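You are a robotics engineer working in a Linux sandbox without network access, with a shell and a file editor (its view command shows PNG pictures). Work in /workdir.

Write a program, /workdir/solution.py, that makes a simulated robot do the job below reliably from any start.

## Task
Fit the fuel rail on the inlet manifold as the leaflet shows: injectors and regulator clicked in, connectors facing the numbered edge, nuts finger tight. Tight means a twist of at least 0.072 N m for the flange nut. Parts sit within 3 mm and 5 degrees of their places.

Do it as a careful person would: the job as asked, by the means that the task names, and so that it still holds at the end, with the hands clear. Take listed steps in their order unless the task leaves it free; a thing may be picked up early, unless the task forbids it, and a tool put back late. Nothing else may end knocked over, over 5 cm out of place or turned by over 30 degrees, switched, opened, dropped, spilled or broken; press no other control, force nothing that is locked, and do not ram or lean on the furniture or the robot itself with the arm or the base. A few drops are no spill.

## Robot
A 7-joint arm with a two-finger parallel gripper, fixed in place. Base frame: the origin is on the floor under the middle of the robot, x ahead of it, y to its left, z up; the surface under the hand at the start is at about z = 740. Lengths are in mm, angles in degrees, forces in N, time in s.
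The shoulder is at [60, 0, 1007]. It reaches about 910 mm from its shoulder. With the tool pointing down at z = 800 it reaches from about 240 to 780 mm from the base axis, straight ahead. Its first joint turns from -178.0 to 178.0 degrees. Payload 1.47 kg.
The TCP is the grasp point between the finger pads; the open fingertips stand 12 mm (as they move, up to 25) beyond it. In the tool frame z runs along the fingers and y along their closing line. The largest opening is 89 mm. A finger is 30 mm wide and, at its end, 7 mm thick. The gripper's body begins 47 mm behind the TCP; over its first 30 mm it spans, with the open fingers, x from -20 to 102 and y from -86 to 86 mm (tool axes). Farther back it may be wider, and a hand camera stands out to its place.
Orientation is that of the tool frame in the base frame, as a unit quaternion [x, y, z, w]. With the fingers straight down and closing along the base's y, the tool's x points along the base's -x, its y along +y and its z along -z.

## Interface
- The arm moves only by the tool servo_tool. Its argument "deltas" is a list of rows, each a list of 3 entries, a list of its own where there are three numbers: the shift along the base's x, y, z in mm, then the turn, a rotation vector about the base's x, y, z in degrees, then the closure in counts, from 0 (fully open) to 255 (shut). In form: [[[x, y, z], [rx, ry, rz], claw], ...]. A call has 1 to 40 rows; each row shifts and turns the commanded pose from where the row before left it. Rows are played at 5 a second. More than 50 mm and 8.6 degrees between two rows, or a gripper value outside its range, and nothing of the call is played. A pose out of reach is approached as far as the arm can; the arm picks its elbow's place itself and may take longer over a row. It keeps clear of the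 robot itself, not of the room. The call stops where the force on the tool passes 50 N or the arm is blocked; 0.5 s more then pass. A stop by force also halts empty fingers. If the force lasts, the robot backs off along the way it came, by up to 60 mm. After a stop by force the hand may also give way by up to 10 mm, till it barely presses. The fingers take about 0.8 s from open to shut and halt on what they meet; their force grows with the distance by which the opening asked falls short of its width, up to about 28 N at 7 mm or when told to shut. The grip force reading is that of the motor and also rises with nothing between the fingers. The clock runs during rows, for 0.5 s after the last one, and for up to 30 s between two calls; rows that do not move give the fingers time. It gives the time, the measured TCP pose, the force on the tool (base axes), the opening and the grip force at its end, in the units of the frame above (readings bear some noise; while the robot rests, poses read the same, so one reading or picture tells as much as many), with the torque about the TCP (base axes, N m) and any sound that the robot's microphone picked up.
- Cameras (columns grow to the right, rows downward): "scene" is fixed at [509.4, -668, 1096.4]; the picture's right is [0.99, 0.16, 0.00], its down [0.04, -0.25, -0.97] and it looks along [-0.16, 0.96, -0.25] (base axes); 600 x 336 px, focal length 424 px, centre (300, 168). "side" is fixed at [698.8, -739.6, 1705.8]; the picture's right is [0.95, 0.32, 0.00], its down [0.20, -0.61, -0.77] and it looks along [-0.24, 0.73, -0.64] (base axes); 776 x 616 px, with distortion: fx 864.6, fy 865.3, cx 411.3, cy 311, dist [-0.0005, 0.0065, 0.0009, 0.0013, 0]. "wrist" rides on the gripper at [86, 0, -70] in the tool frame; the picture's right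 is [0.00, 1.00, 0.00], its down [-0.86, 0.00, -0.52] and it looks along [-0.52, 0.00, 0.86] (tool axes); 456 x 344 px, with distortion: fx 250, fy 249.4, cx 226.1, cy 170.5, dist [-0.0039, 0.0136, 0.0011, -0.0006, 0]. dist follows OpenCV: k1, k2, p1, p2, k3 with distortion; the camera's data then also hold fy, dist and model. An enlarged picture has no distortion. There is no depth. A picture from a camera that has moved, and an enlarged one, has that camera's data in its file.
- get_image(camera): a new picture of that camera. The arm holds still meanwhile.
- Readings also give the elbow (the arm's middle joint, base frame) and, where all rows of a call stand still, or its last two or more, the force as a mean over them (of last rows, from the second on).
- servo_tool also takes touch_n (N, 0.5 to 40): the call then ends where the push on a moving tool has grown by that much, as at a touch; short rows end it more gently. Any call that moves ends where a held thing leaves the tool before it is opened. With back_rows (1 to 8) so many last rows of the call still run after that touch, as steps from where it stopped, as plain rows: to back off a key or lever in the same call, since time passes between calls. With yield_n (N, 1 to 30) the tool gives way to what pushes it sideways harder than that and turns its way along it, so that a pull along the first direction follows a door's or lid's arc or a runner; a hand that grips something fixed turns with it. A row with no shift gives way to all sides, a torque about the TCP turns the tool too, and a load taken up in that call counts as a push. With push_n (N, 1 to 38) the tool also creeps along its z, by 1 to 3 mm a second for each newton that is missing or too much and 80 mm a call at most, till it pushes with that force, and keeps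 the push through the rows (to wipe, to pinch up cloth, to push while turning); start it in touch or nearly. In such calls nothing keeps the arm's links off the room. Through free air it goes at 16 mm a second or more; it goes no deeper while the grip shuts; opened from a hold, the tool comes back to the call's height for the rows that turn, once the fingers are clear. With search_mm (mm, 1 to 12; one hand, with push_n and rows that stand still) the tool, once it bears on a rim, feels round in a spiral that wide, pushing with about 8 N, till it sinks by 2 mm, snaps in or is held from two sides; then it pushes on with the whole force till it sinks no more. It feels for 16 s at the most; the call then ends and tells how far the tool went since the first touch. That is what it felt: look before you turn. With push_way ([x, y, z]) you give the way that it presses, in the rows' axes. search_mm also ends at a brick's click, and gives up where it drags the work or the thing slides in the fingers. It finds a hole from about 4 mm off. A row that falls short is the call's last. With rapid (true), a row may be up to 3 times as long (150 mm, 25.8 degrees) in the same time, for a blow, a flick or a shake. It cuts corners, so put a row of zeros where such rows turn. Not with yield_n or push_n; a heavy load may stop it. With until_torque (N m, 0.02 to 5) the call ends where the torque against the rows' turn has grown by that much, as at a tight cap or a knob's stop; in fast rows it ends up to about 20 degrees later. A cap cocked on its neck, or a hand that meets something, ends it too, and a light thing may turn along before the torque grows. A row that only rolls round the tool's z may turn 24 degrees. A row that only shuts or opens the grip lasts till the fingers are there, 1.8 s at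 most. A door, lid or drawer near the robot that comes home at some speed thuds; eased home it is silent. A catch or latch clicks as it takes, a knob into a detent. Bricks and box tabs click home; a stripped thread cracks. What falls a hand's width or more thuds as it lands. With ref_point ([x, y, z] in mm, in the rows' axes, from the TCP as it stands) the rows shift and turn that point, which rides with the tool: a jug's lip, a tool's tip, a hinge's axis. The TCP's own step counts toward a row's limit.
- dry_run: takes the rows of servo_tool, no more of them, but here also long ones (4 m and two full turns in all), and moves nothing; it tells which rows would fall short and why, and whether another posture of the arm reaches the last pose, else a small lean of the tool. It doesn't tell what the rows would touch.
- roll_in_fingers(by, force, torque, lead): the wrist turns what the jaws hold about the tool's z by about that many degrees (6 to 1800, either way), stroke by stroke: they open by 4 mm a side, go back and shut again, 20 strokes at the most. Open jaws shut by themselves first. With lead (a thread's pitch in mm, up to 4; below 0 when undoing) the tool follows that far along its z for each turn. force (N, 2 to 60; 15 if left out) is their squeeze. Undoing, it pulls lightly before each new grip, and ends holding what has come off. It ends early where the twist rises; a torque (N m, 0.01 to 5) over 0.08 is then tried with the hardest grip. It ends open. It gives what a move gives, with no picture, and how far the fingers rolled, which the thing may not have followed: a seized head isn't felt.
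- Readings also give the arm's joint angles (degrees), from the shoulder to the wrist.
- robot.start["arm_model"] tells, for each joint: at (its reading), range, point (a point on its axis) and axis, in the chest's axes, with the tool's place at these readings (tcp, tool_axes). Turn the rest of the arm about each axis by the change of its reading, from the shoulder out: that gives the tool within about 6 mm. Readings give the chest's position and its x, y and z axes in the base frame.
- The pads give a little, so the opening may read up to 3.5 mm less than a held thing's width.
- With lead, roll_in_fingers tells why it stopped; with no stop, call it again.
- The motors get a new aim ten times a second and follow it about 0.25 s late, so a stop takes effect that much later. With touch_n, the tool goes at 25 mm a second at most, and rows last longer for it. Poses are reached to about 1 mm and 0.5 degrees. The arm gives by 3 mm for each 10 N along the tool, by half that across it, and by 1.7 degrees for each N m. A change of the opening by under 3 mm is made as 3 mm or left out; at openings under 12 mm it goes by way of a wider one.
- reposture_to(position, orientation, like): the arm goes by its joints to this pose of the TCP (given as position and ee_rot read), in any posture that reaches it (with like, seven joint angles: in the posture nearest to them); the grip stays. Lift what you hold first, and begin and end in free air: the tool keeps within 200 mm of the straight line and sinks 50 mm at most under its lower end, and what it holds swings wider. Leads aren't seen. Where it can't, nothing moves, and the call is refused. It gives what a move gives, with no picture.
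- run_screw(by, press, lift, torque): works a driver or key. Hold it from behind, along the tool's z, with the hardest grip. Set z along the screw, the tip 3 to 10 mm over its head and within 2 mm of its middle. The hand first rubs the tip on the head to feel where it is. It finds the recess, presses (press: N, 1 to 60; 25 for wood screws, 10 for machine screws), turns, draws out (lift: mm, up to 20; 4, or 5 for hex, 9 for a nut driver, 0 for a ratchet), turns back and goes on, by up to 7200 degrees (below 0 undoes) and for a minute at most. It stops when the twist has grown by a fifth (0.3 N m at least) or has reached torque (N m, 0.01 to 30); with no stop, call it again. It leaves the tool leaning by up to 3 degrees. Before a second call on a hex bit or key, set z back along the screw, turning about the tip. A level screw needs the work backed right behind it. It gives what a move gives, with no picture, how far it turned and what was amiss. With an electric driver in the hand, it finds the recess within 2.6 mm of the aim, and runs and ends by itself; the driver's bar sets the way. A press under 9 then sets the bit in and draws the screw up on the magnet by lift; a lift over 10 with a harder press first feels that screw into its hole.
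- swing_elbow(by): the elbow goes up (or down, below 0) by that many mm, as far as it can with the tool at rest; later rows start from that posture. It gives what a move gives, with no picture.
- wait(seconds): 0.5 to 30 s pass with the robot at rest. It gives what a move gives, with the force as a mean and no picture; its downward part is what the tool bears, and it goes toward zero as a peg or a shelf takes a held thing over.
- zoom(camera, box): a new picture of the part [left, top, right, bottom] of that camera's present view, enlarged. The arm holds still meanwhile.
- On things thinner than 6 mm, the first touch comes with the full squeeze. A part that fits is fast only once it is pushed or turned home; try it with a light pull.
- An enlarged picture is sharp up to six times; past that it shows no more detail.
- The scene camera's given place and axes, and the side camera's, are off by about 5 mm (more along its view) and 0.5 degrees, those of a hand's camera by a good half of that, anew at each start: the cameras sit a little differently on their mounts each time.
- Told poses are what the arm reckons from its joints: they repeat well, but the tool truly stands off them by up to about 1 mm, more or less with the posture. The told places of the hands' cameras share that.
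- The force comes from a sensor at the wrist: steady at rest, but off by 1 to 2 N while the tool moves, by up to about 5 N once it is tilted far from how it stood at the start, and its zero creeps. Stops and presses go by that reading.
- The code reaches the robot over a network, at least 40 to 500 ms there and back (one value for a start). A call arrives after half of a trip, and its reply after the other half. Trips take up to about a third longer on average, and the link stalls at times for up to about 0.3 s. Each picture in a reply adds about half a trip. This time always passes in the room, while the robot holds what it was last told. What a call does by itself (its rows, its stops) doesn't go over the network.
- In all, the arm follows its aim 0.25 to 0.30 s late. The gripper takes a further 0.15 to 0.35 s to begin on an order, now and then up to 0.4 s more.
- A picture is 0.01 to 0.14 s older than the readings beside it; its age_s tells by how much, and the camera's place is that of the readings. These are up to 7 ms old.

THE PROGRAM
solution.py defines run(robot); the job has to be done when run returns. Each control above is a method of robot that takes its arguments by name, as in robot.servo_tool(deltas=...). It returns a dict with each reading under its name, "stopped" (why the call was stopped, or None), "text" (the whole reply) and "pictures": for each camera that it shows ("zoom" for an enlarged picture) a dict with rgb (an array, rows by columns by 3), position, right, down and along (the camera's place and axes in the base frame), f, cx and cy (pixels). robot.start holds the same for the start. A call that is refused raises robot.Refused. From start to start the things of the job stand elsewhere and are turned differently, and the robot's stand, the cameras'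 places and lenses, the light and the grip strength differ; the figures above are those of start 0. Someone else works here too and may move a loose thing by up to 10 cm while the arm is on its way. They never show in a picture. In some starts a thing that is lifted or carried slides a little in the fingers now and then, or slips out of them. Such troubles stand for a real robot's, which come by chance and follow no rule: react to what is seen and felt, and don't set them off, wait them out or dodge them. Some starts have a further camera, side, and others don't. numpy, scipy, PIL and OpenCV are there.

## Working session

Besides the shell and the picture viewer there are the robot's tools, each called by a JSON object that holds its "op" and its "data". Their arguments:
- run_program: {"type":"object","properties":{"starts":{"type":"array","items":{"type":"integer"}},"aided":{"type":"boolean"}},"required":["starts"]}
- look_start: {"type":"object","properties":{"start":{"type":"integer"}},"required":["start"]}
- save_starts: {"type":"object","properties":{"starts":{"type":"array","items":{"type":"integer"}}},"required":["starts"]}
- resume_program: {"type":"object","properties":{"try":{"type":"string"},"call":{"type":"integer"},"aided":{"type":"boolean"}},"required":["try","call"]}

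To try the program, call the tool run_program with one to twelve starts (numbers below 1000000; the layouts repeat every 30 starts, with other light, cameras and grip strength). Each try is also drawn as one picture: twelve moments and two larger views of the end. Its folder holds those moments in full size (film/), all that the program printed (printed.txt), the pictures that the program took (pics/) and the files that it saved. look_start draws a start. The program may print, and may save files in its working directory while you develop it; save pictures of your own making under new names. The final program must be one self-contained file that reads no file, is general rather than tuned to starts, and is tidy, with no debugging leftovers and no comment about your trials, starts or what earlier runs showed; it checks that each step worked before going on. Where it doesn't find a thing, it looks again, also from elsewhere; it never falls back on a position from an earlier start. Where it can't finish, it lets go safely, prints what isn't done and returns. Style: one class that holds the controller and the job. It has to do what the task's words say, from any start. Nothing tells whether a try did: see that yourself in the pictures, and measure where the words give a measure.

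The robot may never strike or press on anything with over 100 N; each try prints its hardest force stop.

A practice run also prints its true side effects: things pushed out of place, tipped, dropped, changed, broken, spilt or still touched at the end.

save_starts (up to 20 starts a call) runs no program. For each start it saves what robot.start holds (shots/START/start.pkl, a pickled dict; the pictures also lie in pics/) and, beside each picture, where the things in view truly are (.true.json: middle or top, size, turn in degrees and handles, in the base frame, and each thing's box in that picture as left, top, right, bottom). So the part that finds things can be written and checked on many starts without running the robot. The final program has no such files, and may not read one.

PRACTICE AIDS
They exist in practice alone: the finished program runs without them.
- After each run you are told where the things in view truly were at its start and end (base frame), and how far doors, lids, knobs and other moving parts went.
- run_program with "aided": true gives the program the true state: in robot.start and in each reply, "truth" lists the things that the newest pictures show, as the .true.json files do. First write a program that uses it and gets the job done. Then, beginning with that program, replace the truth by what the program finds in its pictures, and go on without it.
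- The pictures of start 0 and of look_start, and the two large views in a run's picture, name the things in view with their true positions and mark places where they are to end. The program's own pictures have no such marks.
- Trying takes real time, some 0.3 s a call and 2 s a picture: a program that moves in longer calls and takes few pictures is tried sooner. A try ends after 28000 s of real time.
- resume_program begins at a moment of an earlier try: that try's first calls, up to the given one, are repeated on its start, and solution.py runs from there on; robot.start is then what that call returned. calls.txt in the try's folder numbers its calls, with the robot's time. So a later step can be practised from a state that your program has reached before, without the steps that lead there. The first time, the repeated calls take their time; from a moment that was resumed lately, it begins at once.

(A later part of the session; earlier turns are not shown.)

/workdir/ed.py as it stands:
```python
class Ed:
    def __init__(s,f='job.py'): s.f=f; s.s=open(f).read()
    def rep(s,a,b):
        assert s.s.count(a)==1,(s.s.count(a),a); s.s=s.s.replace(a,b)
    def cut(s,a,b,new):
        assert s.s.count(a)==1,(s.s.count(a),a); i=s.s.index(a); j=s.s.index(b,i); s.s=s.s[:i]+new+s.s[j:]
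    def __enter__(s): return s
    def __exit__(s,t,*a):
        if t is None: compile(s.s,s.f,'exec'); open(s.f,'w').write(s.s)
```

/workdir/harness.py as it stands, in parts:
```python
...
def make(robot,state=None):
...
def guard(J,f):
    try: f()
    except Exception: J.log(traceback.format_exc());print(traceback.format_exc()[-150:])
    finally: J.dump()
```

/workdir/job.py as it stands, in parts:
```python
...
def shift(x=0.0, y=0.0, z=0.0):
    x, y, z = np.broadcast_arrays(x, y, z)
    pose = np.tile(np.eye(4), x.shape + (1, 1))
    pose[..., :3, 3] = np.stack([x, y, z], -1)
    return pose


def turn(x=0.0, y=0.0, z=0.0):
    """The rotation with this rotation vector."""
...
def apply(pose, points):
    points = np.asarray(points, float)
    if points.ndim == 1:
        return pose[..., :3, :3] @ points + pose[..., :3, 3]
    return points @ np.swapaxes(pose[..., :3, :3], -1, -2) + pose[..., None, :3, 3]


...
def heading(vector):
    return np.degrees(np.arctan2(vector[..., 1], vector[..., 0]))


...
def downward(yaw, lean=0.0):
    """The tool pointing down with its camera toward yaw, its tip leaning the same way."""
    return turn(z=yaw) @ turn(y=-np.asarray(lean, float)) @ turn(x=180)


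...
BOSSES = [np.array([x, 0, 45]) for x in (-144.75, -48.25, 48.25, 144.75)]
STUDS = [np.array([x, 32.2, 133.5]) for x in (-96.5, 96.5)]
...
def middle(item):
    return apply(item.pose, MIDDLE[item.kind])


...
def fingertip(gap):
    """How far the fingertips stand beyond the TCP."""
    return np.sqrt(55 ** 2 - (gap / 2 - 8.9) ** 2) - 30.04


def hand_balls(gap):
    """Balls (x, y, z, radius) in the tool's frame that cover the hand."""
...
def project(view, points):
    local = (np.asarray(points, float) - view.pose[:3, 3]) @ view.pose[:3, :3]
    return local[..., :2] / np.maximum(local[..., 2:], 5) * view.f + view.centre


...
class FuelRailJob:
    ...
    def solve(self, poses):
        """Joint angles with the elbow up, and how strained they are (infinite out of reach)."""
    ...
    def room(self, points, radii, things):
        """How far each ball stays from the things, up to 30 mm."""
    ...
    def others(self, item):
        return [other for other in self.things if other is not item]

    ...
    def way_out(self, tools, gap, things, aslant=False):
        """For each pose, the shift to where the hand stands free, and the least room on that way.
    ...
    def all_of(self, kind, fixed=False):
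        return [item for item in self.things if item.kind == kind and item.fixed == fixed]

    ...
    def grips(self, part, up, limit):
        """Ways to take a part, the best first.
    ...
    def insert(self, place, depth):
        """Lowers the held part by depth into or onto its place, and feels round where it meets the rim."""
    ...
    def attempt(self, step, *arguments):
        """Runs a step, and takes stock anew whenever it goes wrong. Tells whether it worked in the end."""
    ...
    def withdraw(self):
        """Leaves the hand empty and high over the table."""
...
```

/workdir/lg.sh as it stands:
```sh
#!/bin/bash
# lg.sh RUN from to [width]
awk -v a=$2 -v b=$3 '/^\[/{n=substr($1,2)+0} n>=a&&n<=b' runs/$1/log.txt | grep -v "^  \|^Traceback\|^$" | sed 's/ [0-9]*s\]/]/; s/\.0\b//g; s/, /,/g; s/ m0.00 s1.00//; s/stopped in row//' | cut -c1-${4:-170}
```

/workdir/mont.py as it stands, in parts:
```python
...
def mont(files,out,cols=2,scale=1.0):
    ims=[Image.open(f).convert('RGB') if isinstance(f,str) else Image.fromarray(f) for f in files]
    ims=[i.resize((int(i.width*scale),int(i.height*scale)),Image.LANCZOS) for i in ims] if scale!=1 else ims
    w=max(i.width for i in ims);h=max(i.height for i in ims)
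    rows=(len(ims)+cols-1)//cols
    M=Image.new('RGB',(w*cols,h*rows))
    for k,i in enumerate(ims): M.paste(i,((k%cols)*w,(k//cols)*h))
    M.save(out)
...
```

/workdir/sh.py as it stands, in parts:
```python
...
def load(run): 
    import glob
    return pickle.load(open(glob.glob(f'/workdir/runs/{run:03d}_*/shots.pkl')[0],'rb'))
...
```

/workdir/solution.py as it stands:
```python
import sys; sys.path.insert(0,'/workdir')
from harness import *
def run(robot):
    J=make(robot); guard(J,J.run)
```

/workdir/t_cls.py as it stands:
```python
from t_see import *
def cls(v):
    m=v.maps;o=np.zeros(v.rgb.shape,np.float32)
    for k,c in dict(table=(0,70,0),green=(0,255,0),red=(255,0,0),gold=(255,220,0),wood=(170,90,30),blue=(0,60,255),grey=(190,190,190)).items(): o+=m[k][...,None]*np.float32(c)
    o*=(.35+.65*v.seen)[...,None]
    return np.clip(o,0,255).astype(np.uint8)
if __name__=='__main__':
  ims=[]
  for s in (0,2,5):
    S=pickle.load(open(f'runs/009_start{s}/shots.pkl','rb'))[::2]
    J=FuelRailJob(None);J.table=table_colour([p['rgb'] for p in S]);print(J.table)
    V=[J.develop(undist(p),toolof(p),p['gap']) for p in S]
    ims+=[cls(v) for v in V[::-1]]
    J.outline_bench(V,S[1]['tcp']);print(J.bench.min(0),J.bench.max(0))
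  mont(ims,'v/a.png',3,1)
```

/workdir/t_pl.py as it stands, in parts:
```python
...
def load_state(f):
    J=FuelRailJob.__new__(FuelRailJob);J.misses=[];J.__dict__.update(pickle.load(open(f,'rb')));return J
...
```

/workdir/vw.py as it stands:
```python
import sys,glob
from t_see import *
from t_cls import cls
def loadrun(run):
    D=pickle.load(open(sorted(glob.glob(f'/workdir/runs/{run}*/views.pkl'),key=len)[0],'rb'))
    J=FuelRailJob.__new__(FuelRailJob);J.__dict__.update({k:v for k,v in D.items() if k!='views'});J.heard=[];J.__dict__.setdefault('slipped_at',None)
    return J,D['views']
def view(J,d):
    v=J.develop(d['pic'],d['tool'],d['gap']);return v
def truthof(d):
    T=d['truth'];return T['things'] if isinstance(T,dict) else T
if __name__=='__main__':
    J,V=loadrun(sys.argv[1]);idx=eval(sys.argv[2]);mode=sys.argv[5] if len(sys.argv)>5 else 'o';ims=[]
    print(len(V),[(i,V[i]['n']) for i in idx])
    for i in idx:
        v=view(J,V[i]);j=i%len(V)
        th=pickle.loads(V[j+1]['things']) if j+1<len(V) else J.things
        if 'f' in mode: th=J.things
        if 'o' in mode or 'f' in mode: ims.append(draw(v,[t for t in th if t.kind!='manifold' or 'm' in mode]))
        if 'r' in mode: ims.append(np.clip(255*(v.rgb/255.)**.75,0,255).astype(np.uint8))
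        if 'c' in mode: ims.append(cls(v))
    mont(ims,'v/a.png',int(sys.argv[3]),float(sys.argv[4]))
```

```bash
cd /workdir && ./lg.sh 034_start108 30 560 190 | grep -v "snap\|click_in\|find_ring"
```

```text
[36] survey inj0 reg1 rai2 reg1 inj0 inj3 inj0 inj1 spa2 nut2 nut3 spa1 spa308(23) spa613(24)
[36] >> fit_injector [-144.8,0,45]
[47] examine True injector@[499.8,414.5,750.5] ax[-0.21,-0.98,-0] yaw-12.4 m0.87 s0.90 T[-0.2,0.1,0.2] y-12 t90
[47] choose cost 20.6 aside False
[56] take injector gap 37.6 w 37.4 cost 18.9 z [0.16,0.75,-0.64] err [-0.5,0.6,-0.3]
[69] standing injector@[474.7,318.4,782.9] ax[0,0,1] yaw28.7 m0.00 s0.86 T[-0.4,0.3,0.1] y30 t0
[74] take injector gap 21.2 w 21 cost 3.8 z [-0,-0,-1] err [0.7,0.3,0.2]
[77] Trying again: the injector did not go into its place.
[83] put_down [-0.3,-0.1,5.2]
[102] survey inj1 reg1 rai2 reg1 inj3 inj0 inj1 inj1 spa2 nut2 nut3 spa2 spa306(25) spa610(28) spa221(34)
[102] >> fit_injector [-144.8,0,45]
[111] examine True injector@[382.7,433.3,760.2] ax[-0.73,0.5,0.48] yaw-124.4 m0.73 s0.94 T[-0.8,0.6,0.5] y-124 t62
[111] choose cost 7.4 aside False
[116] take injector gap 21.2 w 21 cost 4.1 z [0.55,-0.38,-0.74] err [0.6,0,0]
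[126] standing injector@[533.5,319.4,782.9] ax[-0,0,1] yaw44.6 m0.00 s0.87 T[0.1,0.1,0.1] y45 t0
[132] take injector gap 21.2 w 21 cost 3.1 z [0,-0,-1] err [0.4,-0.4,-0.2]
[135] Trying again: the injector did not go into its place.
[141] put_down [0.7,-0.4,10.3]
[160] survey inj1 reg1 rai2 reg2 inj0 inj1 inj1 inj0 spa3 spa1 nut3 nut3 spa277(23) spa359(30) spa240(34) spa392(34)
[160] >> fit_injector [-144.8,0,45]
[169] examine True injector@[371.8,442.3,760.1] ax[0.6,-0.64,0.47] yaw43.1 m0.77 s0.94 T[0.7,0.4,0.6] y43 t62
[169] choose cost 7.8 aside False
[178] take injector gap 21.2 w 21 cost 5.9 z [-0.52,0.56,-0.64] err [-0.6,0.2,0.2]
[180]    !  5: the held thing left the tool; the commande None [] [413.8,395.4,859.7] F [0.1,-1.2,0.2] gap 0
[180] Trying again: the injector slipped.
[204] survey inj1 reg1 rai2 reg1 inj1 inj1 inj1 inj3 spa1 nut1 spa2 nut1 spa280(26) spa233(27) spa448(31) spa372(32) nut180(32)
[204] >> fit_injector [-144.8,0,45]
[213] examine True injector@[478.3,458.5,750.8] ax[-0.94,0.34,0] yaw-109.7 m0.87 s0.91 T[0.1,0.3,0.2] y-110 t90
[213] choose cost 14.9 aside False
[218] take injector gap 37.2 w 37.4 cost 13.7 z [0.79,-0.31,-0.53] err [0.6,0.4,-0.4]
[229] standing injector@[472,317.5,782.9] ax[0,0,1] yaw-137.5 m0.00 s0.88 T[-0.8,0.8,0.1] y-139 t0
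[235] take injector gap 21.2 w 21 cost 3.9 z [-0,-0,-1] err [0.3,0.5,0.1]
[248] standing injector@[521.4,93.4,805.9] ax[0,-0,1] yaw-96.7 m0.00 s0.83 T[-0.8,0.7,0.1] y-97 t0
[253] take injector gap 21.2 w 21 cost 4.1 z [-0,0,-1] err [0.4,0.4,0.1]
[254]    !  pop [] [520.8,92.9,854] F [0.1,-1.1,-0.1] gap 21.2
[256] Trying again: the injector passed by its place.
[262] put_down [0.4,0.3,-6.2]
[282] survey inj973(40) reg2 rai2 reg2 inj0 inj1 inj3 inj0 spa6 nut2 spa171 spa3(19) nut176(34) nut282(35) nut234(36) spa393(36) nut216(39) nut154(40)
[282] >> fit_injector [-144.8,0,45]
[287] Trying again: the holes of the injector block are not in sight.
[309] survey inj1 reg1 rai2 reg1 inj1 inj1 inj6 inj16(40) spa3 nut2 nut2 spa2 spa282(29) spa367(29) spa182(31) spa699(32) spa297(33) spa402(34) nut133(36)
[309] >> fit_injector [-144.8,0,45]
[321] examine True injector@[319.4,121.7,750.5] ax[0.73,0.68,-0] yaw132.7 m0.62 s0.92 T[0.7,0.8,0.3] y133 t90
[321] choose cost 26.5 aside False
[326] take injector gap 37.2 w 37.4 cost 16.9 z [-0.44,-0.51,-0.74] err [1.2,0.1,-0.4]
[336] standing injector@[520.8,93.5,805.9] ax[-0,-0,1] yaw150.5 m0.00 s0.88 T[0.5,0.9,1.1] y151 t0
[341] take injector gap 13.6 w 12 cost 17.3 z [0,0,-1] err [-0.3,0.5,1.2]
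[355] standing injector@[521.4,94,805.9] ax[-0,-0,1] yaw-90.2 m0.00 s0.86 T[-0.7,-0.1,0.1] y-90 t0
[355] >> fit_injector [-48.2,0,45]
[364] examine True injector@[458.2,187.1,750.5] ax[-0.57,-0.82,-0] yaw-34.4 m0.86 s0.90 T[0.5,0.2,0.2] y-34 t90
[364] choose cost 41.9 aside False
[369] take injector gap 13.6 w 12 cost 41.9 z [0.39,0.66,-0.64] err [-0,-0.1,0.4]
[380] standing injector@[473.7,259.2,782.9] ax[0,0,1] yaw27.7 m0.00 s0.85 T[-0.3,0.5,0.1] y29 t0
[385] take injector gap 21.2 w 21 cost 4.4 z [-0,-0,-1] err [0.9,-0.3,0.5]
[399] standing injector@[521.2,-2.5,805.9] ax[0,-0,1] yaw-89.1 m0.00 s0.85 T[-0.5,0.6,0.1] y-89 t0
[399] >> fit_injector [48.2,0,45]
[408] examine True injector@[548.7,184,754.5] ax[0.78,-0.59,0.2] yaw85.3 m0.84 s0.91 T[0.5,0.5,-0.2] y84 t79
[408] choose cost 56.3 aside True
[414] take injector gap 37.6 w 37.4 cost 9.2 z [-0.14,-0.16,-0.98] err [-0.2,0.4,0.6]
[421] put_down [0.8,-1.1,0.8]
[428] examine True injector@[366.5,-536.9,751.2] ax[0.53,0.85,0] yaw148 m0.00 s0.91 T[-0.1,0.9,-0] y148 t90
[428] choose cost 14.6 aside False
[433] take injector gap 37.6 w 37.4 cost 13.2 z [-0.46,-0.71,-0.53] err [0.6,-0.2,0.3]
[444] standing injector@[532.5,260.1,782.9] ax[-0,0,1] yaw17.5 m0.00 s0.86 T[-0.8,0.2,0.1] y18 t0
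[450] take injector gap 21.2 w 21 cost 3.4 z [0,-0,-1] err [0.4,0.6,-0.4]
[453] Trying again: the injector did not go into its place.
[459] put_down [0.7,0.3,7.2]
[478] survey inj0 reg1 rai2 reg1 inj1 inj0 spa1 nut2 nut2 spa2 spa611(26) spa305(28) spa224(34)
[478] >> fit_injector [48.2,0,45]
[488] examine True injector@[395.1,-475.4,760.3] ax[0.62,0.62,0.48] yaw134.7 m0.79 s0.95 T[0.3,0.9,0.4] y135 t62
[488] choose cost 7.5 aside False
[493] take injector gap 21.2 w 21 cost 4.3 z [-0.47,-0.48,-0.74] err [-0.1,0.4,-0.1]
[507] standing injector@[530.3,318.2,782.9] ax[-0,0,1] yaw53.2 m0.00 s0.86 T[0.6,0.4,0.1] y53 t0
[514] take injector gap 21.6 w 21 cost 3.2 z [0,-0,-1] err [0,-0.3,0.9]
[529] standing injector@[521,-98.7,805.9] ax[0,0,1] yaw-90.1 m0.00 s0.86 T[-0.3,0.7,0.1] y-90 t0
[529] >> fit_injector [144.8,0,45]
[543] examine True injector@[385.2,427.3,760.4] ax[0.65,-0.58,0.48] yaw48.4 m0.74 s0.90 T[0.1,0.1,0.3] y49 t62
[543] choose cost 7.9 aside False
[548] take injector gap 21.2 w 21 cost 6 z [-0.57,0.51,-0.64] err [-0,-0.1,-0.2]
```

```bash
cd /workdir && cat > cl.py <<'E'
import pickle,sys,glob
from job import *
d=pickle.load(open(glob.glob(f'runs/{sys.argv[1]}*/views.pkl')[0],'rb'))
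R=[tuple(map(int,a.split('-'))) for a in sys.argv[2:]]
for n,c in d['calls']:
    if any(a<=n<=b for a,b in R): print(n,c['time'],c['position'],np.round(c['ee_rot'],2).tolist(),'F',c['contact_force'],'M',c['moment'],'gap',c['finger_gap'],(c['stopped'] or '')[:45],c.get('heard') or '')
E
python3 cl.py 034_start108 73-83 131-136 234-241 252-262 449-454; echo; python3 cl.py 034_start49 46-57
```

```text
73 168.2 [475.5, 318.7, 796.4] [0.51, 0.86, 0.0, 0.0] F [0.6, -0.8, 0.2] M [0.12, 0.08, 0.0] gap 35.2  
74 169.7 [475.4, 318.7, 796.6] [0.51, 0.86, 0.0, 0.0] F [0.3, -0.8, 0.5] M [0.11, 0.06, 0.0] gap 21.2  
75 171.1 [474.7, 318.9, 831.8] [0.51, 0.86, 0.0, 0.0] F [0.6, -0.7, -0.5] M [0.11, 0.09, 0.01] gap 21.2  
76 176.6 [521.8, 93.4, 847.2] [1.0, 0.0, 0.0, -0.0] F [0.3, -0.6, -0.1] M [0.09, 0.05, 0.0] gap 21.2  
77 178.5 [520.6, 93.6, 836.4] [1.0, -0.0, 0.0, -0.0] F [0.1, -0.6, 0.5] M [0.09, 0.07, 0.01] gap 21.2 stopped in row 6: the force on the tool chang 
78 179.9 [520.7, 93.6, 836.4] [1.0, -0.0, 0.0, -0.0] F [0.2, -0.5, 0.1] M [0.09, 0.09, 0.01] gap 21.2  
79 181.3 [521.0, 93.8, 866.2] [1.0, -0.0, 0.0, -0.0] F [0.3, -0.7, -0.5] M [0.11, 0.04, 0.0] gap 21.2  
80 187.1 [369.6, 441.0, 819.1] [0.87, -0.24, 0.41, 0.12] F [0.6, -0.8, 0.0] M [0.1, 0.1, 0.06] gap 21.2  
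81 191.4 [370.2, 441.1, 779.3] [0.87, -0.24, 0.4, 0.12] F [0.3, -0.5, 0.9] M [0.09, 0.07, 0.07] gap 21.2 stopped in row 19: the force on the tool chan 
82 192.7 [370.3, 441.1, 779.3] [0.87, -0.24, 0.4, 0.12] F [0.1, -0.7, 0.5] M [0.09, 0.06, 0.09] gap 34.8  
83 194.3 [369.7, 440.7, 824.0] [0.87, -0.25, 0.4, 0.12] F [0.4, -0.6, 0.3] M [0.07, 0.07, 0.05] gap 35.2  
131 312.9 [533.9, 319.1, 796.1] [0.38, 0.92, -0.0, 0.0] F [0.0, -1.1, 0.4] M [0.17, 0.0, 0.0] gap 35.2  
132 314.3 [533.9, 319.0, 796.2] [0.38, 0.92, -0.0, 0.0] F [0.0, -1.2, 0.7] M [0.18, 0.01, 0.0] gap 21.2  
133 315.7 [532.9, 319.0, 831.6] [0.38, 0.92, -0.0, 0.0] F [-0.3, -1.1, -0.1] M [0.18, -0.03, -0.01] gap 21.2  
134 321.8 [521.1, 92.6, 846.6] [1.0, 0.0, 0.0, 0.0] F [0.1, -1.0, 0.0] M [0.15, 0.01, 0.0] gap 21.2  
135 323.4 [520.4, 94.3, 840.0] [1.0, 0.0, 0.0, 0.0] F [-0.1, -1.1, 0.8] M [0.16, 0.01, 0.0] gap 21.2 stopped in row 5: the force on the tool chang 
136 324.8 [520.6, 94.3, 840.0] [1.0, 0.0, 0.0, -0.0] F [0.1, -1.1, 0.3] M [0.18, 0.0, 0.0] gap 21.2  
234 553.9 [472.3, 318.1, 796.5] [0.92, -0.4, 0.0, 0.0] F [0.2, -1.2, 0.6] M [0.18, 0.02, 0.01] gap 35.2  
235 555.4 [472.3, 318.0, 796.4] [0.92, -0.4, 0.0, 0.0] F [0.1, -1.3, 0.6] M [0.19, 0.03, 0.0] gap 21.2  
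236 556.8 [471.7, 318.4, 831.2] [0.92, -0.4, 0.0, 0.0] F [0.1, -1.0, 0.0] M [0.15, 0.02, 0.0] gap 21.2  
237 561.1 [521.6, 92.7, 845.9] [1.0, 0.0, 0.0, -0.0] F [-0.1, -1.3, -0.1] M [0.2, -0.02, 0.0] gap 21.2  
238 564.0 [521.1, 93.9, 822.4] [1.0, -0.0, -0.0, -0.0] F [1.5, -1.3, -0.7] M [0.17, -0.05, 0.0] gap 21.2 stopped in row 11: the force on the tool chan 
239 568.6 [521.4, 94.0, 818.5] [1.0, -0.0, 0.0, -0.0] F [-2.3, -1.7, 19.7] M [0.14, 0.13, 0.0] gap 21.2  snap
240 569.6 [521.4, 94.0, 818.5] [1.0, -0.0, 0.0, 0.0] F [0.9, -1.3, 0.7] M [0.19, 0.0, 0.0] gap 21.2 stopped in row 2: the force on the tool chang 
241 571.1 [521.4, 94.0, 818.5] [1.0, -0.0, 0.0, 0.0] F [0.1, -1.5, 0.3] M [0.2, 0.01, 0.04] gap 21.2 stopped in row 5: the force on the tool chang 
252 587.9 [521.7, 93.0, 819.3] [1.0, -0.06, -0.0, 0.0] F [0.0, -1.1, 0.6] M [0.16, 0.0, 0.0] gap 35.6  
253 589.3 [521.8, 93.8, 819.5] [1.0, -0.06, -0.0, -0.0] F [0.4, 1.3, 0.5] M [0.22, -0.02, 0.01] gap 21.2  
254 590.7 [520.8, 92.9, 854.0] [1.0, -0.06, -0.0, 0.0] F [0.1, -1.1, -0.1] M [0.16, 0.0, -0.01] gap 21.2  pop
255 592.0 [522.3, 94.1, 846.0] [1.0, 0.0, -0.0, 0.0] F [0.0, -1.1, 0.0] M [0.17, 0.0, 0.01] gap 21.2  
256 595.7 [520.7, 93.9, 814.6] [1.0, 0.0, -0.0, 0.0] F [-0.2, -1.1, 1.3] M [0.14, 0.02, 0.0] gap 20.8  
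257 597.1 [520.7, 93.9, 814.6] [1.0, 0.0, -0.0, 0.0] F [-0.7, -1.1, 1.0] M [0.16, 0.03, 0.0] gap 20.8  
258 598.5 [520.4, 93.6, 844.7] [1.0, -0.0, 0.0, 0.0] F [0.0, -0.9, -0.1] M [0.14, -0.01, -0.01] gap 20.8  
259 605.7 [387.9, 429.8, 819.5] [0.29, 0.86, 0.13, -0.4] F [0.3, -0.9, -0.3] M [0.08, 0.0, -0.09] gap 20.8  
260 611.5 [387.9, 430.0, 768.1] [0.28, 0.86, 0.13, -0.4] F [0.0, -0.9, 1.1] M [0.13, 0.01, -0.13] gap 20.8 stopped in row 23: the force on the tool chan 
261 612.7 [387.9, 430.0, 768.1] [0.28, 0.86, 0.13, -0.4] F [0.2, -1.2, 0.3] M [0.09, -0.02, -0.12] gap 34.8  
262 614.4 [387.4, 429.9, 813.0] [0.28, 0.86, 0.13, -0.4] F [0.0, -0.9, 0.3] M [0.07, -0.04, -0.12] gap 34.8  
449 1049.3 [532.9, 260.7, 795.7] [0.59, 0.81, 0.0, -0.0] F [0.5, -1.4, 0.6] M [0.21, 0.07, 0.0] gap 35.6  
450 1050.7 [532.9, 260.7, 795.9] [0.59, 0.81, 0.0, -0.0] F [0.2, -1.4, 1.1] M [0.2, 0.07, 0.0] gap 21.2  
451 1052.1 [532.4, 260.8, 831.1] [0.59, 0.81, 0.0, -0.0] F [0.4, -1.3, 0.4] M [0.2, 0.07, 0.0] gap 21.2  
452 1060.2 [521.8, -99.2, 846.0] [1.0, 0.0, -0.0, 0.0] F [0.4, -1.3, -0.1] M [0.19, 0.06, 0.0] gap 21.2  
453 1061.9 [521.9, -99.3, 837.8] [1.0, 0.0, -0.0, -0.0] F [0.0, -1.2, 0.9] M [0.2, 0.11, 0.0] gap 21.2 stopped in row 6: the force on the tool chang 
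454 1063.3 [522.1, -99.3, 837.8] [1.0, 0.0, -0.0, -0.0] F [0.4, -1.2, 0.5] M [0.2, 0.1, 0.0] gap 21.2  

46 113.5 [104.0, 426.7, 769.8] [-0.2, 0.94, 0.05, 0.26] F [-0.9, -0.3, -2.4] M [0.11, -0.3, -0.03] gap 51.9  
47 115.6 [104.0, 426.7, 770.0] [-0.2, 0.94, 0.05, 0.25] F [-0.8, -0.2, -1.4] M [0.1, -0.27, -0.01] gap 37.7  
48 117.3 [104.0, 426.4, 812.2] [-0.2, 0.94, 0.05, 0.25] F [-1.2, 0.1, -2.8] M [0.06, -0.34, -0.06] gap 37.7  
49 122.7 [194.1, 617.8, 815.4] [0.07, 0.86, 0.04, -0.5] F [0.6, 0.6, 1.4] M [-0.09, -0.17, 0.11] gap 37.7  
50 126.5 [195.1, 618.6, 789.0] [0.07, 0.86, 0.05, -0.5] F [0.4, -0.1, 2.0] M [-0.14, -0.25, 0.13] gap 37.7  
51 128.1 [195.1, 618.6, 789.0] [0.07, 0.86, 0.05, -0.5] F [0.4, -0.1, 1.9] M [-0.14, -0.24, 0.14] gap 37.7  
52 129.8 [194.6, 616.4, 812.5] [0.08, 0.86, 0.04, -0.5] F [0.7, 0.8, 1.8] M [-0.11, -0.2, 0.14] gap 37.7  
53 138.8 [518.7, 201.1, 858.7] [0.32, 0.93, -0.09, 0.16] F [-0.5, -0.4, -1.1] M [0.03, -0.11, 0.02] gap 37.7  
54 143.7 [660.7, -103.4, 815.2] [0.52, 0.81, -0.14, 0.22] F [-0.4, -0.1, -0.4] M [0.04, -0.06, 0.01] gap 37.2  
55 149.1 [661.1, -102.8, 769.5] [0.52, 0.81, -0.14, 0.22] F [-0.1, -0.4, 1.0] M [0.11, -0.02, 0.0] gap 37.2 stopped in row 21: the force on the tool chan 
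56 150.6 [661.0, -102.8, 769.5] [0.52, 0.81, -0.14, 0.22] F [-0.1, -0.7, 0.5] M [0.14, -0.02, 0.01] gap 51.7  
57 152.4 [661.1, -102.3, 813.9] [0.52, 0.81, -0.14, 0.22] F [-0.3, -0.5, 0.4] M [0.11, -0.05, 0.02] gap 51.7  
```

```bash
cd /workdir && cat > t_h5.py <<'E'
from t_all import *
for run,n in (('034_start109',313),('034_start109',387)):
    J=load_state(f'runs/{run}/state_{n}.pkl');M=J.manifold.pose
    nut=min(J.all_of('nut'),key=lambda t:norm(middle(t)-[606,406,745]))
    print('near',J.room(middle(nut)[None],RADIUS['nut'],[J.manifold]),nut.doubt)
    nut.pose=shift(606.8,405.1,740)
    print(apply(inv(M),middle(nut)).round(1),M[:3,3],heading(M[:3,0]),[(t.kind,(inv(M)@t.pose)[:3,3].round().tolist()) for t in J.things if t.kind in('leaflet','rail')])
    g=J.grips(nut,UP,61);print(len(g),[ (round(x.cost),(inv(M)@x.tool)[:3,[0,2,3]].T.round(2).tolist(),x.gap) for x in g[:3]])
    for yaw in (-90,-85):
      for lean in (0,4,7):
        for across in (6,9,12):
            T=shift(606.8,405.1,747)@downward(yaw+heading(M[:3,0]))@turn(y=lean)@shift(-across,0,3.5-fingertip(13.8))
            balls=hand_balls(21);r=J.room(apply(T,balls[:,:3]),balls[:,3],J.others(nut));i=r.argmin()
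            q,s=J.solve(T[None]);sh,ro=J.way_out(T[None],21,J.others(nut),True)
            print(yaw,lean,across,'room',r.min().round(1),balls[i].round(),'q',q[0].round(),s[0].round(1),sh.round(),ro.round(1),J.solve(shift(*sh.T)@T[None])[1].round(1))
E
python3 t_h5.py
```

```text
near [21.4169866] 1.0
[ 91.9 144.8   5. ] [439.42962368 367.81924281 739.97800375] -45.05332199718165 [('leaflet', [-68.0, 189.0, 0.0]), ('rail', [51.0, -116.0, 0.0])]
0 []
-90 0 6 room -5.5 [ 91.   0. -83.  24.] q [ 37.  58.  -0.  63.  -0.  60. 172.] 13.9 [[0. 0. 0.]] [0.] [13.9]
-90 0 9 room -2.6 [ 91.   0. -83.  24.] q [ 37.  58.  -0.  61.  -0.  61. 172.] 13.9 [[0. 0. 0.]] [0.] [13.9]
-90 0 12 room 0.4 [ 91.   0. -83.  24.] q [ 37.  59.  -0.  59.  -0.  61. 172.] 13.9 [[ 0.  0. 60.]] [1.] [13.9]
-90 4 6 room 2.1 [ 91.   0. -83.  24.] q [ 37.  63.  -0.  51.  -1.  69. 172.] 13.9 [[  5.   5. 105.]] [4.] [15.]
-90 4 9 room 5.0 [ 91.   0. -83.  24.] q [ 37.  65.  -0.  49.  -1.  70. 172.] 13.9 [[ 2.  2. 42.]] [7.] [13.9]
-90 4 12 room 7.9 [ 91.   0. -83.  24.] q [ 37.  66.  -0.  46.  -1.  72. 172.] 13.9 [[ 0.  0. 42.]] [9.4] [13.9]
-90 7 6 room 7.6 [ 12.  38. -59.  14.] q [ 37.  71.  -0.  38.  -1.  79. 172.] 13.9 [[ 5.  5. 60.]] [8.6] [inf]
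-90 7 9 room 10.6 [ 12.  38. -59.  14.] q [ 37.  73.  -0.  33.  -1.  81. 172.] 14.6 [[  0.   0. 105.]] [10.6] [inf]
-90 7 12 room 13.6 [ 12.  38. -59.  14.] q [ 37.  79.  -0.  23.  -1.  85. 172.] 17.5 [[ 0.  0. 42.]] [13.6] [inf]
-85 0 6 room -5.5 [ 12.  38. -59.  14.] q [ 37.  57.  -0.  63.  -0.  60. 167.] 11.2 [[0. 0. 0.]] [0.] [11.2]
-85 0 9 room -2.5 [ 12.  38. -59.  14.] q [ 37.  58.  -0.  61.  -0.  61. 167.] 11.3 [[0. 0. 0.]] [0.] [11.3]
-85 0 12 room 0.5 [ 91.   0. -83.  24.] q [ 37.  59.  -0.  59.  -0.  61. 167.] 11.3 [[  0.   0. 105.]] [0.5] [11.3]
-85 4 6 room 0.1 [ 12.  38. -59.  14.] q [ 37.  63.  -0.  51.  -1.  69. 167.] 11.8 [[  5.   6. 105.]] [0.7] [12.4]
-85 4 9 room 3.1 [ 12.  38. -59.  14.] q [ 37.  64.  -0.  49.  -1.  70. 167.] 11.8 [[ 3.  3. 60.]] [3.6] [11.8]
-85 4 12 room 6.1 [ 12.  38. -59.  14.] q [ 37.  66.  -0.  47.  -1.  71. 167.] 11.8 [[ 2.  2. 42.]] [6.6] [11.8]
-85 7 6 room 4.3 [ 12.  38. -59.  14.] q [ 37.  70.  -0.  38.  -2.  78. 168.] 12.0 [[ 5.  6. 60.]] [5.3] [inf]
-85 7 9 room 7.3 [ 12.  38. -59.  14.] q [ 37.  73.  -0.  34.  -2.  80. 168.] 12.3 [[ 3.  4. 42.]] [8.3] [inf]
-85 7 12 room 10.2 [ 12.  38. -59.  14.] q [ 37.  77.  -0.  25.  -2.  84. 168.] 14.9 [[  0.   0. 105.]] [10.2] [inf]
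near [21.4169866] 1.0
[ 91.9 144.8   5. ] [439.42962368 367.81924281 739.97800375] -45.05332199718165 [('leaflet', [-68.0, 189.0, 0.0]), ('rail', [0.0, -2.0, 89.0])]
0 []
-90 0 6 room -6.3 [ 91.   0. -83.  24.] q [ 37.  58.  -0.  63.  -0.  60. 172.] 13.9 [[0. 0. 0.]] [0.] [13.9]
-90 0 9 room -3.4 [ 91.   0. -83.  24.] q [ 37.  58.  -0.  61.  -0.  61. 172.] 13.9 [[0. 0. 0.]] [0.] [13.9]
-90 0 12 room -0.4 [ 91.   0. -83.  24.] q [ 37.  59.  -0.  59.  -0.  61. 172.] 13.9 [[0. 0. 0.]] [0.] [13.9]
-90 4 6 room 0.7 [ 91.   0. -83.  24.] q [ 37.  63.  -0.  51.  -1.  69. 172.] 13.9 [[  5.   5. 105.]] [2.2] [15.]
-90 4 9 room 3.6 [ 91.   0. -83.  24.] q [ 37.  65.  -0.  49.  -1.  70. 172.] 13.9 [[ 2.  2. 42.]] [5.] [13.9]
-90 4 12 room 6.6 [ 91.   0. -83.  24.] q [ 37.  66.  -0.  46.  -1.  72. 172.] 13.9 [[ 2.  2. 42.]] [7.9] [13.9]
-90 7 6 room 6.6 [ 91.   0. -83.  24.] q [ 37.  71.  -0.  38.  -1.  79. 172.] 13.9 [[ 5.  5. 60.]] [8.6] [inf]
-90 7 9 room 9.5 [ 91.   0. -83.  24.] q [ 37.  73.  -0.  33.  -1.  81. 172.] 14.6 [[  0.   0. 105.]] [10.6] [inf]
-90 7 12 room 12.5 [ 91.   0. -83.  24.] q [ 37.  79.  -0.  23.  -1.  85. 172.] 17.5 [[ 0.  0. 42.]] [13.6] [inf]
-85 0 6 room -6.4 [ 91.   0. -83.  24.] q [ 37.  57.  -0.  63.  -0.  60. 167.] 11.2 [[0. 0. 0.]] [0.] [11.2]
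-85 0 9 room -3.4 [ 91.   0. -83.  24.] q [ 37.  58.  -0.  61.  -0.  61. 167.] 11.3 [[0. 0. 0.]] [0.] [11.3]
-85 0 12 room -0.5 [ 91.   0. -83.  24.] q [ 37.  59.  -0.  59.  -0.  61. 167.] 11.3 [[0. 0. 0.]] [0.] [11.3]
-85 4 6 room 0.1 [ 12.  38. -59.  14.] q [ 37.  63.  -0.  51.  -1.  69. 167.] 11.8 [[  5.   6. 105.]] [0.7] [12.4]
-85 4 9 room 3.1 [ 12.  38. -59.  14.] q [ 37.  64.  -0.  49.  -1.  70. 167.] 11.8 [[ 3.  3. 60.]] [3.6] [11.8]
-85 4 12 room 6.1 [ 12.  38. -59.  14.] q [ 37.  66.  -0.  47.  -1.  71. 167.] 11.8 [[ 2.  2. 42.]] [6.6] [11.8]
-85 7 6 room 4.3 [ 12.  38. -59.  14.] q [ 37.  70.  -0.  38.  -2.  78. 168.] 12.0 [[ 5.  6. 60.]] [5.3] [inf]
-85 7 9 room 7.3 [ 12.  38. -59.  14.] q [ 37.  73.  -0.  34.  -2.  80. 168.] 12.3 [[ 3.  4. 42.]] [8.3] [inf]
-85 7 12 room 10.2 [ 12.  38. -59.  14.] q [ 37.  77.  -0.  25.  -2.  84. 168.] 14.9 [[  0.   0. 105.]] [10.2] [inf]
```

```bash
cd /workdir && cat > e1.py <<'E'
from ed import Ed
with Ed() as e:
    e.rep("(0, -7, 7, -15, 15,","(0, -4, 4, -8, 8, -15, 15,")
    e.rep("[self.manifold])[0] < 20","[self.manifold])[0] < 28")
E
python3 e1.py; python3 t_h5.py | grep -v "^-"; cat > dev_res.py <<'E'
import sys; sys.path.insert(0,'/workdir')
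from harness import *
import glob
def run(robot):
    src,n,first=open('/workdir/res.txt').read().split()
    J=make(robot,f'{src}/state_{n}.pkl')
    def go():
        steps = [(f'injector {number}', J.fit_injector, boss) for number, boss in enumerate(BOSSES, 1)]
        steps += [(f'spacer {number}', J.fit_spacer, stud) for number, stud in enumerate(STUDS, 1)]
        steps += [('rail', J.fit_rail)]
        steps += [(f'nut {number}', J.fit_nut, stud) for number, stud in enumerate(STUDS, 1)]
        steps += [('regulator', J.fit_regulator)]
        steps=steps[int(first):]
        while steps and J.attempt(*steps[0][1:]): steps.pop(0)
        J.withdraw();print('left',len(steps))
    guard(J,go)
E
echo "034_start109 313 6" > res.txt; cp dev_res.py solution.py
```

```text
near [21.4169866] 1.0
[ 91.9 144.8   5. ] [439.42962368 367.81924281 739.97800375] -45.05332199718165 [('leaflet', [-68.0, 189.0, 0.0]), ('rail', [51.0, -116.0, 0.0])]
6 [(26, [[0.0, -1.0, 0.07], [0.0, -0.07, -1.0], [91.84, 158.32, 28.35]], 27.8), (29, [[0.0, -1.0, 0.07], [0.0, -0.07, -1.0], [91.84, 155.32, 28.56]], 27.8), (31, [[0.0, -1.0, 0.07], [0.0, -0.07, -1.0], [91.84, 158.32, 28.35]], 20.8)]
near [21.4169866] 1.0
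[ 91.9 144.8   5. ] [439.42962368 367.81924281 739.97800375] -45.05332199718165 [('leaflet', [-68.0, 189.0, 0.0]), ('rail', [0.0, -2.0, 89.0])]
4 [(27, [[0.0, -1.0, 0.07], [0.0, -0.07, -1.0], [91.84, 158.32, 28.35]], 27.8), (32, [[0.0, -1.0, 0.07], [0.0, -0.07, -1.0], [91.84, 158.32, 28.35]], 20.8), (34, [[0.0, -1.0, 0.07], [0.0, -0.07, -1.0], [91.84, 155.32, 28.56]], 27.8)]
```

{"op": "resume_program", "data": {"try": "034_start109", "call": 313, "aided": true}}

```text
start 109: the program ran to its end; ended at 1677 s after 506 calls; force stops 0; side effects: none; picture: runs/035_start109/film.png
truly, at the start (base frame, mm): fuel rail middle [396.0, 230.0, 762.0], turned 145.0 degrees; rail spacer middle [625.0, 23.0, 750.0], turned 154.0 degrees; rail spacer middle [628.0, 148.0, 750.0], turned -146.0 degrees; fuel injector middle [77.0, 523.0, 750.0], turned -90.0 degrees; fuel injector middle [91.0, 665.0, 750.0], turned 118.0 degrees; fuel injector middle [109.0, 430.0, 750.0], turned -65.0 degrees; fuel injector middle [228.0, 503.0, 750.0], turned 65.0 degrees; pressure regulator middle [739.0, 311.0, 761.0], turned -44.0 degrees; flange nut middle [658.0, 214.0, 745.0], turned -103.0 degrees; flange nut middle [606.0, 406.0, 745.0], turned -69.0 degrees; injector block middle [193.0, 587.0, 751.0], turned -19.0 degrees; fuel rail leaflet middle [589.0, 621.0, 873.0], turned -44.0 degrees
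truly, at the end (base frame, mm): fuel rail middle [440.0, 389.0, 850.0], turned -45.0 degrees; rail spacer middle [530.0, 322.0, 843.0], turned -175.0 degrees; rail spacer middle [394.0, 458.0, 843.0], turned -114.0 degrees; fuel injector middle [467.0, 329.0, 806.0], turned -46.0 degrees; fuel injector middle [400.0, 397.0, 806.0], turned -44.0 degrees; fuel injector middle [332.0, 465.0, 806.0], turned -45.0 degrees; fuel injector middle [535.0, 261.0, 806.0], turned -45.0 degrees; pressure regulator middle [739.0, 311.0, 761.0], turned -44.0 degrees; flange nut middle [394.0, 459.0, 864.0], turned -94.0 degrees; flange nut middle [606.0, 406.0, 745.0], turned -69.0 degrees
405 no clear way for hand.; 440 no clear way for hand.; 474 no clear way for hand.; 512 no clear way for hand.; 547 no clear way for hand.; 591 fingers met something beside part.; 626 no clear way for hand.; 660 no clear way for hand.; 695 no clear way for hand.; 729 no clear way for hand.; 770 no clear way for hand.; 814 fingers met something beside part.; left 2
real 639 calls 819 pics 167 cpu 185
```

```bash
cd /workdir && ./lg.sh 035_start109 313 440 200; ./lg.sh 035_start109 575 595 200; python3 cl.py 035_start109 586-592; ls runs/035_start109/state*
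```

```text
[314] >> fit_rail
[319] examine True nut@[606.8,405.1,745] ax[0,0,1] yaw0 T[-0.8,0.9,0] y-69 t0
[324] examine True rail@[406.4,241.5,761.8] ax[0,0,1] yaw145.4 m0.76 s0.85 T[-1.3,1.8,0.2] y145 t0
[324] choose cost 6.1 aside False
[329] take rail gap 22.7 w 22 cost 5.1 z [0,-0,-1] err [0.4,-0.4,-0.2]
[346] rail_on [[0.6,-0.2,-2.1],[0.3,-0.4,-1.5]]
[346] >> fit_nut [-96.5,32.2,133.5]
[351] nut_on None
[353] find_ring [0.6,-0.6,0]
[360] examine True nut@[659,213.4,745] ax[0,0,1] yaw0 T[-1,0.6,0] y-103 t0
[360] choose cost 8.4 aside False
[366] take nut gap 14.9 w 13.8 cost 6.7 z [0,0,-1] err [-0.1,0.2,0.9]
[376] nut_on [0.7,0.3,9]
[383]    ! the twist at the wrist rose to the torque asked for None [] [393.9,458.9,884.6] F [0.1,0.4,0.5] gap 21.3
[385]    !  3: the torque grew by the amount asked; the c None [] [393.9,458.9,884.6] F [-0.5,0.2,0.6] gap 12.7
[387] run_down True
[392] nut_on [0.6,0.2,1.1]
[392] >> fit_nut [96.5,32.2,133.5]
[397] nut_on None
[399] find_ring [-0.2,0,0]
[404] examine True nut@[607.3,405,745] ax[0,0,1] yaw0 T[-1.3,1,0] y-69 t0
[404] choose cost 62.5 aside True
[405] Trying again: no clear way for the hand.
[427] survey inj1 reg1 reg1 nut1 spa267(27) spa130(28) spa129(30)
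[427] >> fit_nut [96.5,32.2,133.5]
[432] nut_on None
[434] find_ring [-0.2,0.2,0]
[439] examine True nut@[607,405.3,745] ax[0,0,1] yaw0 T[-1,0.7,0] y-69 t0
[439] choose cost 62.5 aside True
[440] Trying again: no clear way for the hand.
[576] nut_on None
[578] find_ring [-0.7,0.2,0]
[585] examine True nut@[606.4,404.9,745] ax[0,0,1] yaw0 T[-0.4,1.1,0] y-69 t0
[585] choose cost 62.7 aside True
[591] Trying again: the fingers met something beside the part.
586 1259.3 [595.2, 466.6, 894.1] [0.99, -0.07, 0.13, 0.01] F [-0.1, 0.1, 0.8] M [-0.01, 0.02, -0.02] gap 27.5  
587 1265.1 [618.1, 416.5, 809.4] [-0.38, 0.92, -0.01, -0.03] F [-0.5, 0.4, 1.2] M [-0.05, -0.06, 0.0] gap 27.5  
588 1266.7 [617.4, 415.3, 791.3] [-0.38, 0.92, -0.01, -0.03] F [0.0, 0.3, 0.8] M [-0.04, -0.01, -0.01] gap 27.5  
589 1268.8 [616.5, 415.2, 774.4] [-0.38, 0.92, -0.01, -0.04] F [3.9, 2.2, 0.0] M [-0.06, 0.18, -0.16] gap 27.5 stopped in row 8: the force on the tool chang 
590 1269.6 [616.2, 414.4, 774.7] [-0.38, 0.92, -0.01, -0.04] F [0.2, 0.1, 0.6] M [-0.01, 0.04, -0.02] gap 27.5  
591 1271.2 [618.5, 416.9, 810.9] [-0.38, 0.92, -0.01, -0.03] F [0.0, -0.1, 0.9] M [0.02, 0.0, -0.01] gap 27.5  
592 1272.6 [618.4, 417.1, 811.0] [-0.38, 0.92, -0.01, -0.03] F [0.1, 0.1, 0.7] M [0.01, 0.03, -0.01] gap 27.5  
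runs/035_start109/state_314.pkl
runs/035_start109/state_346.pkl
runs/035_start109/state_392.pkl
runs/035_start109/state_427.pkl
runs/035_start109/state_461.pkl
runs/035_start109/state_497.pkl
runs/035_start109/state_534.pkl
runs/035_start109/state_570.pkl
runs/035_start109/state_613.pkl
runs/035_start109/state_647.pkl
runs/035_start109/state_682.pkl
runs/035_start109/state_716.pkl
runs/035_start109/state_752.pkl
runs/035_start109/state_793.pkl
```

```bash
cd /workdir && cat > t_h.py <<'E'
from vw import *
J,V=loadrun('035_start109')
ims=[]
for i,d in enumerate(V):
    v=view(J,d);c=apply(inv(J.manifold.pose),v.pose[:3,3])
    if c[1]>135 and len(ims)<6 and d['n']>400:
        im=np.clip(255*(v.rgb/255.)**.7,0,255).astype(np.uint8).copy()
        print(i,d['n'],c.round(),v.f)
        ims.append(im)
mont(ims,'v/a.png',3,1.0)
E
python3 t_h.py
```

```text
20 402 [159. 178. 242.] 1209.4
21 404 [ 34. 197. 243.] 1210.4
24 415 [ -0. 198. 424.] 251.5
33 437 [157. 179. 243.] 1208.3
34 439 [ 31. 196. 244.] 1210.4
37 450 [-152.  183.  424.] 251.5
```

View /workdir/v/a.png

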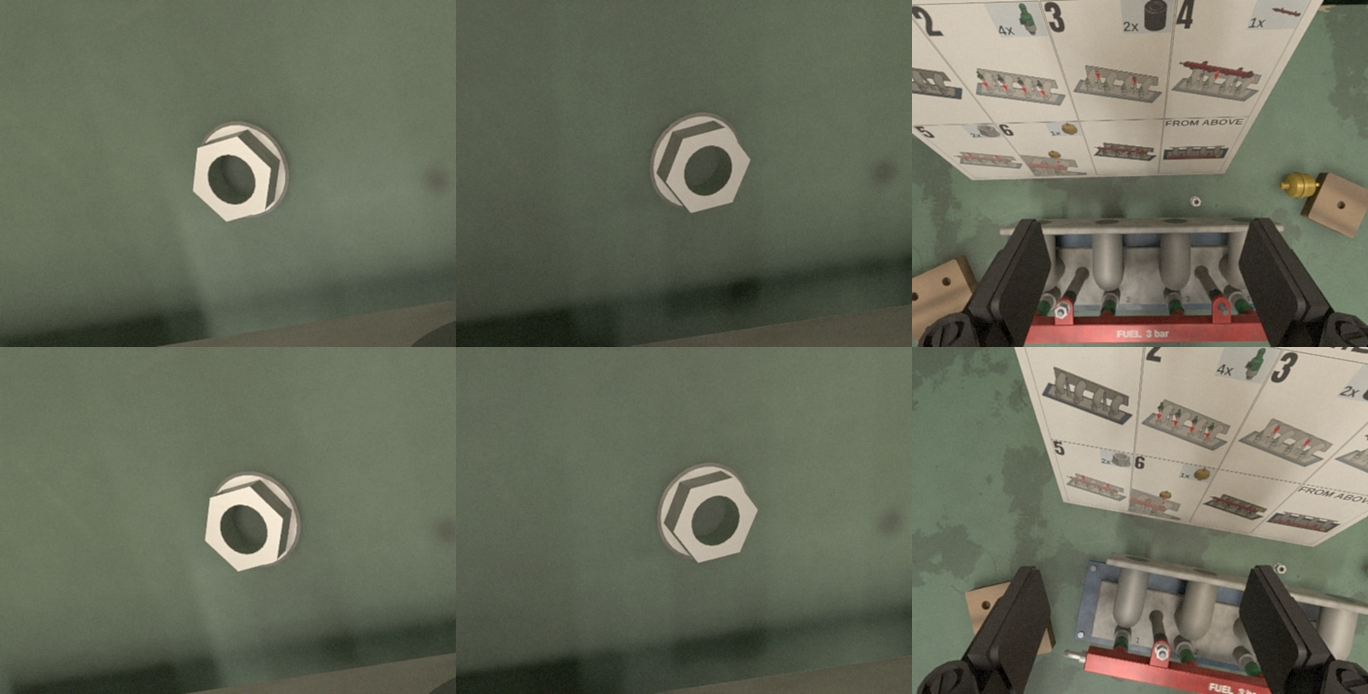

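```bash
cd /workdir && cat > t_h.py <<'E'
from vw import *
J,V=loadrun('035_start109')
M=J.manifold.pose
ims=[]
def crop(i,pt,half,sc):
    v=view(J,V[i]);c=project(v,apply(M,pt)).astype(int)
    im=np.clip(255*(v.rgb/255.)**.7,0,255).astype(np.uint8)
    x0,y0=max(0,c[0]-half[0]),max(0,c[1]-half[1])
    im=cv2.resize(im[y0:y0+2*half[1],x0:x0+2*half[0]],None,fx=sc,fy=sc,interpolation=cv2.INTER_CUBIC)
    for s in SHAPES['manifold'][2:3]:
        P=(project(v,apply(M,s.corners))-[x0,y0]+.5)*sc
        for p in P: cv2.circle(im,np.int32(p).tolist(),3,(255,0,255),1)
        for a,b in ((3,7),(1,5),(2,6)): 
            for t in np.linspace(0,1,25): cv2.circle(im,np.int32(P[a]*t+P[b]*(1-t)).tolist(),1,(255,0,0) if a==3 else (0,0,255),-1)
    print(i,apply(inv(M),v.pose[:3,3]).round())
    return im
idx=[i for i,d in enumerate(V) if abs(d['pic']['f']-251.5)<3 and abs(apply(inv(M),np.array(d['pic']['position']))[0])<200]
print([(i,apply(inv(M),np.array(V[i]['pic']['position'])).round().tolist()) for i in idx[:9]])
ims=[crop(i,(60,127,90),(130,32),5) for i in idx[:3]]
mont(ims,'v/a.png',1,1.0)
E
python3 t_h.py
```

```text
[(23, [171.0, 63.0, 425.0]), (24, [2.0, 198.0, 425.0]), (25, [-169.0, 68.0, 425.0]), (28, [0.0, -88.0, 419.0]), (36, [44.0, 88.0, 424.0]), (37, [-149.0, 183.0, 425.0]), (41, [-93.0, -96.0, 420.0]), (50, [152.0, 180.0, 425.0]), (51, [-41.0, 88.0, 424.0])]
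23 [169.  64. 424.]
24 [ -0. 198. 424.]
25 [-171.   68.  425.]
```

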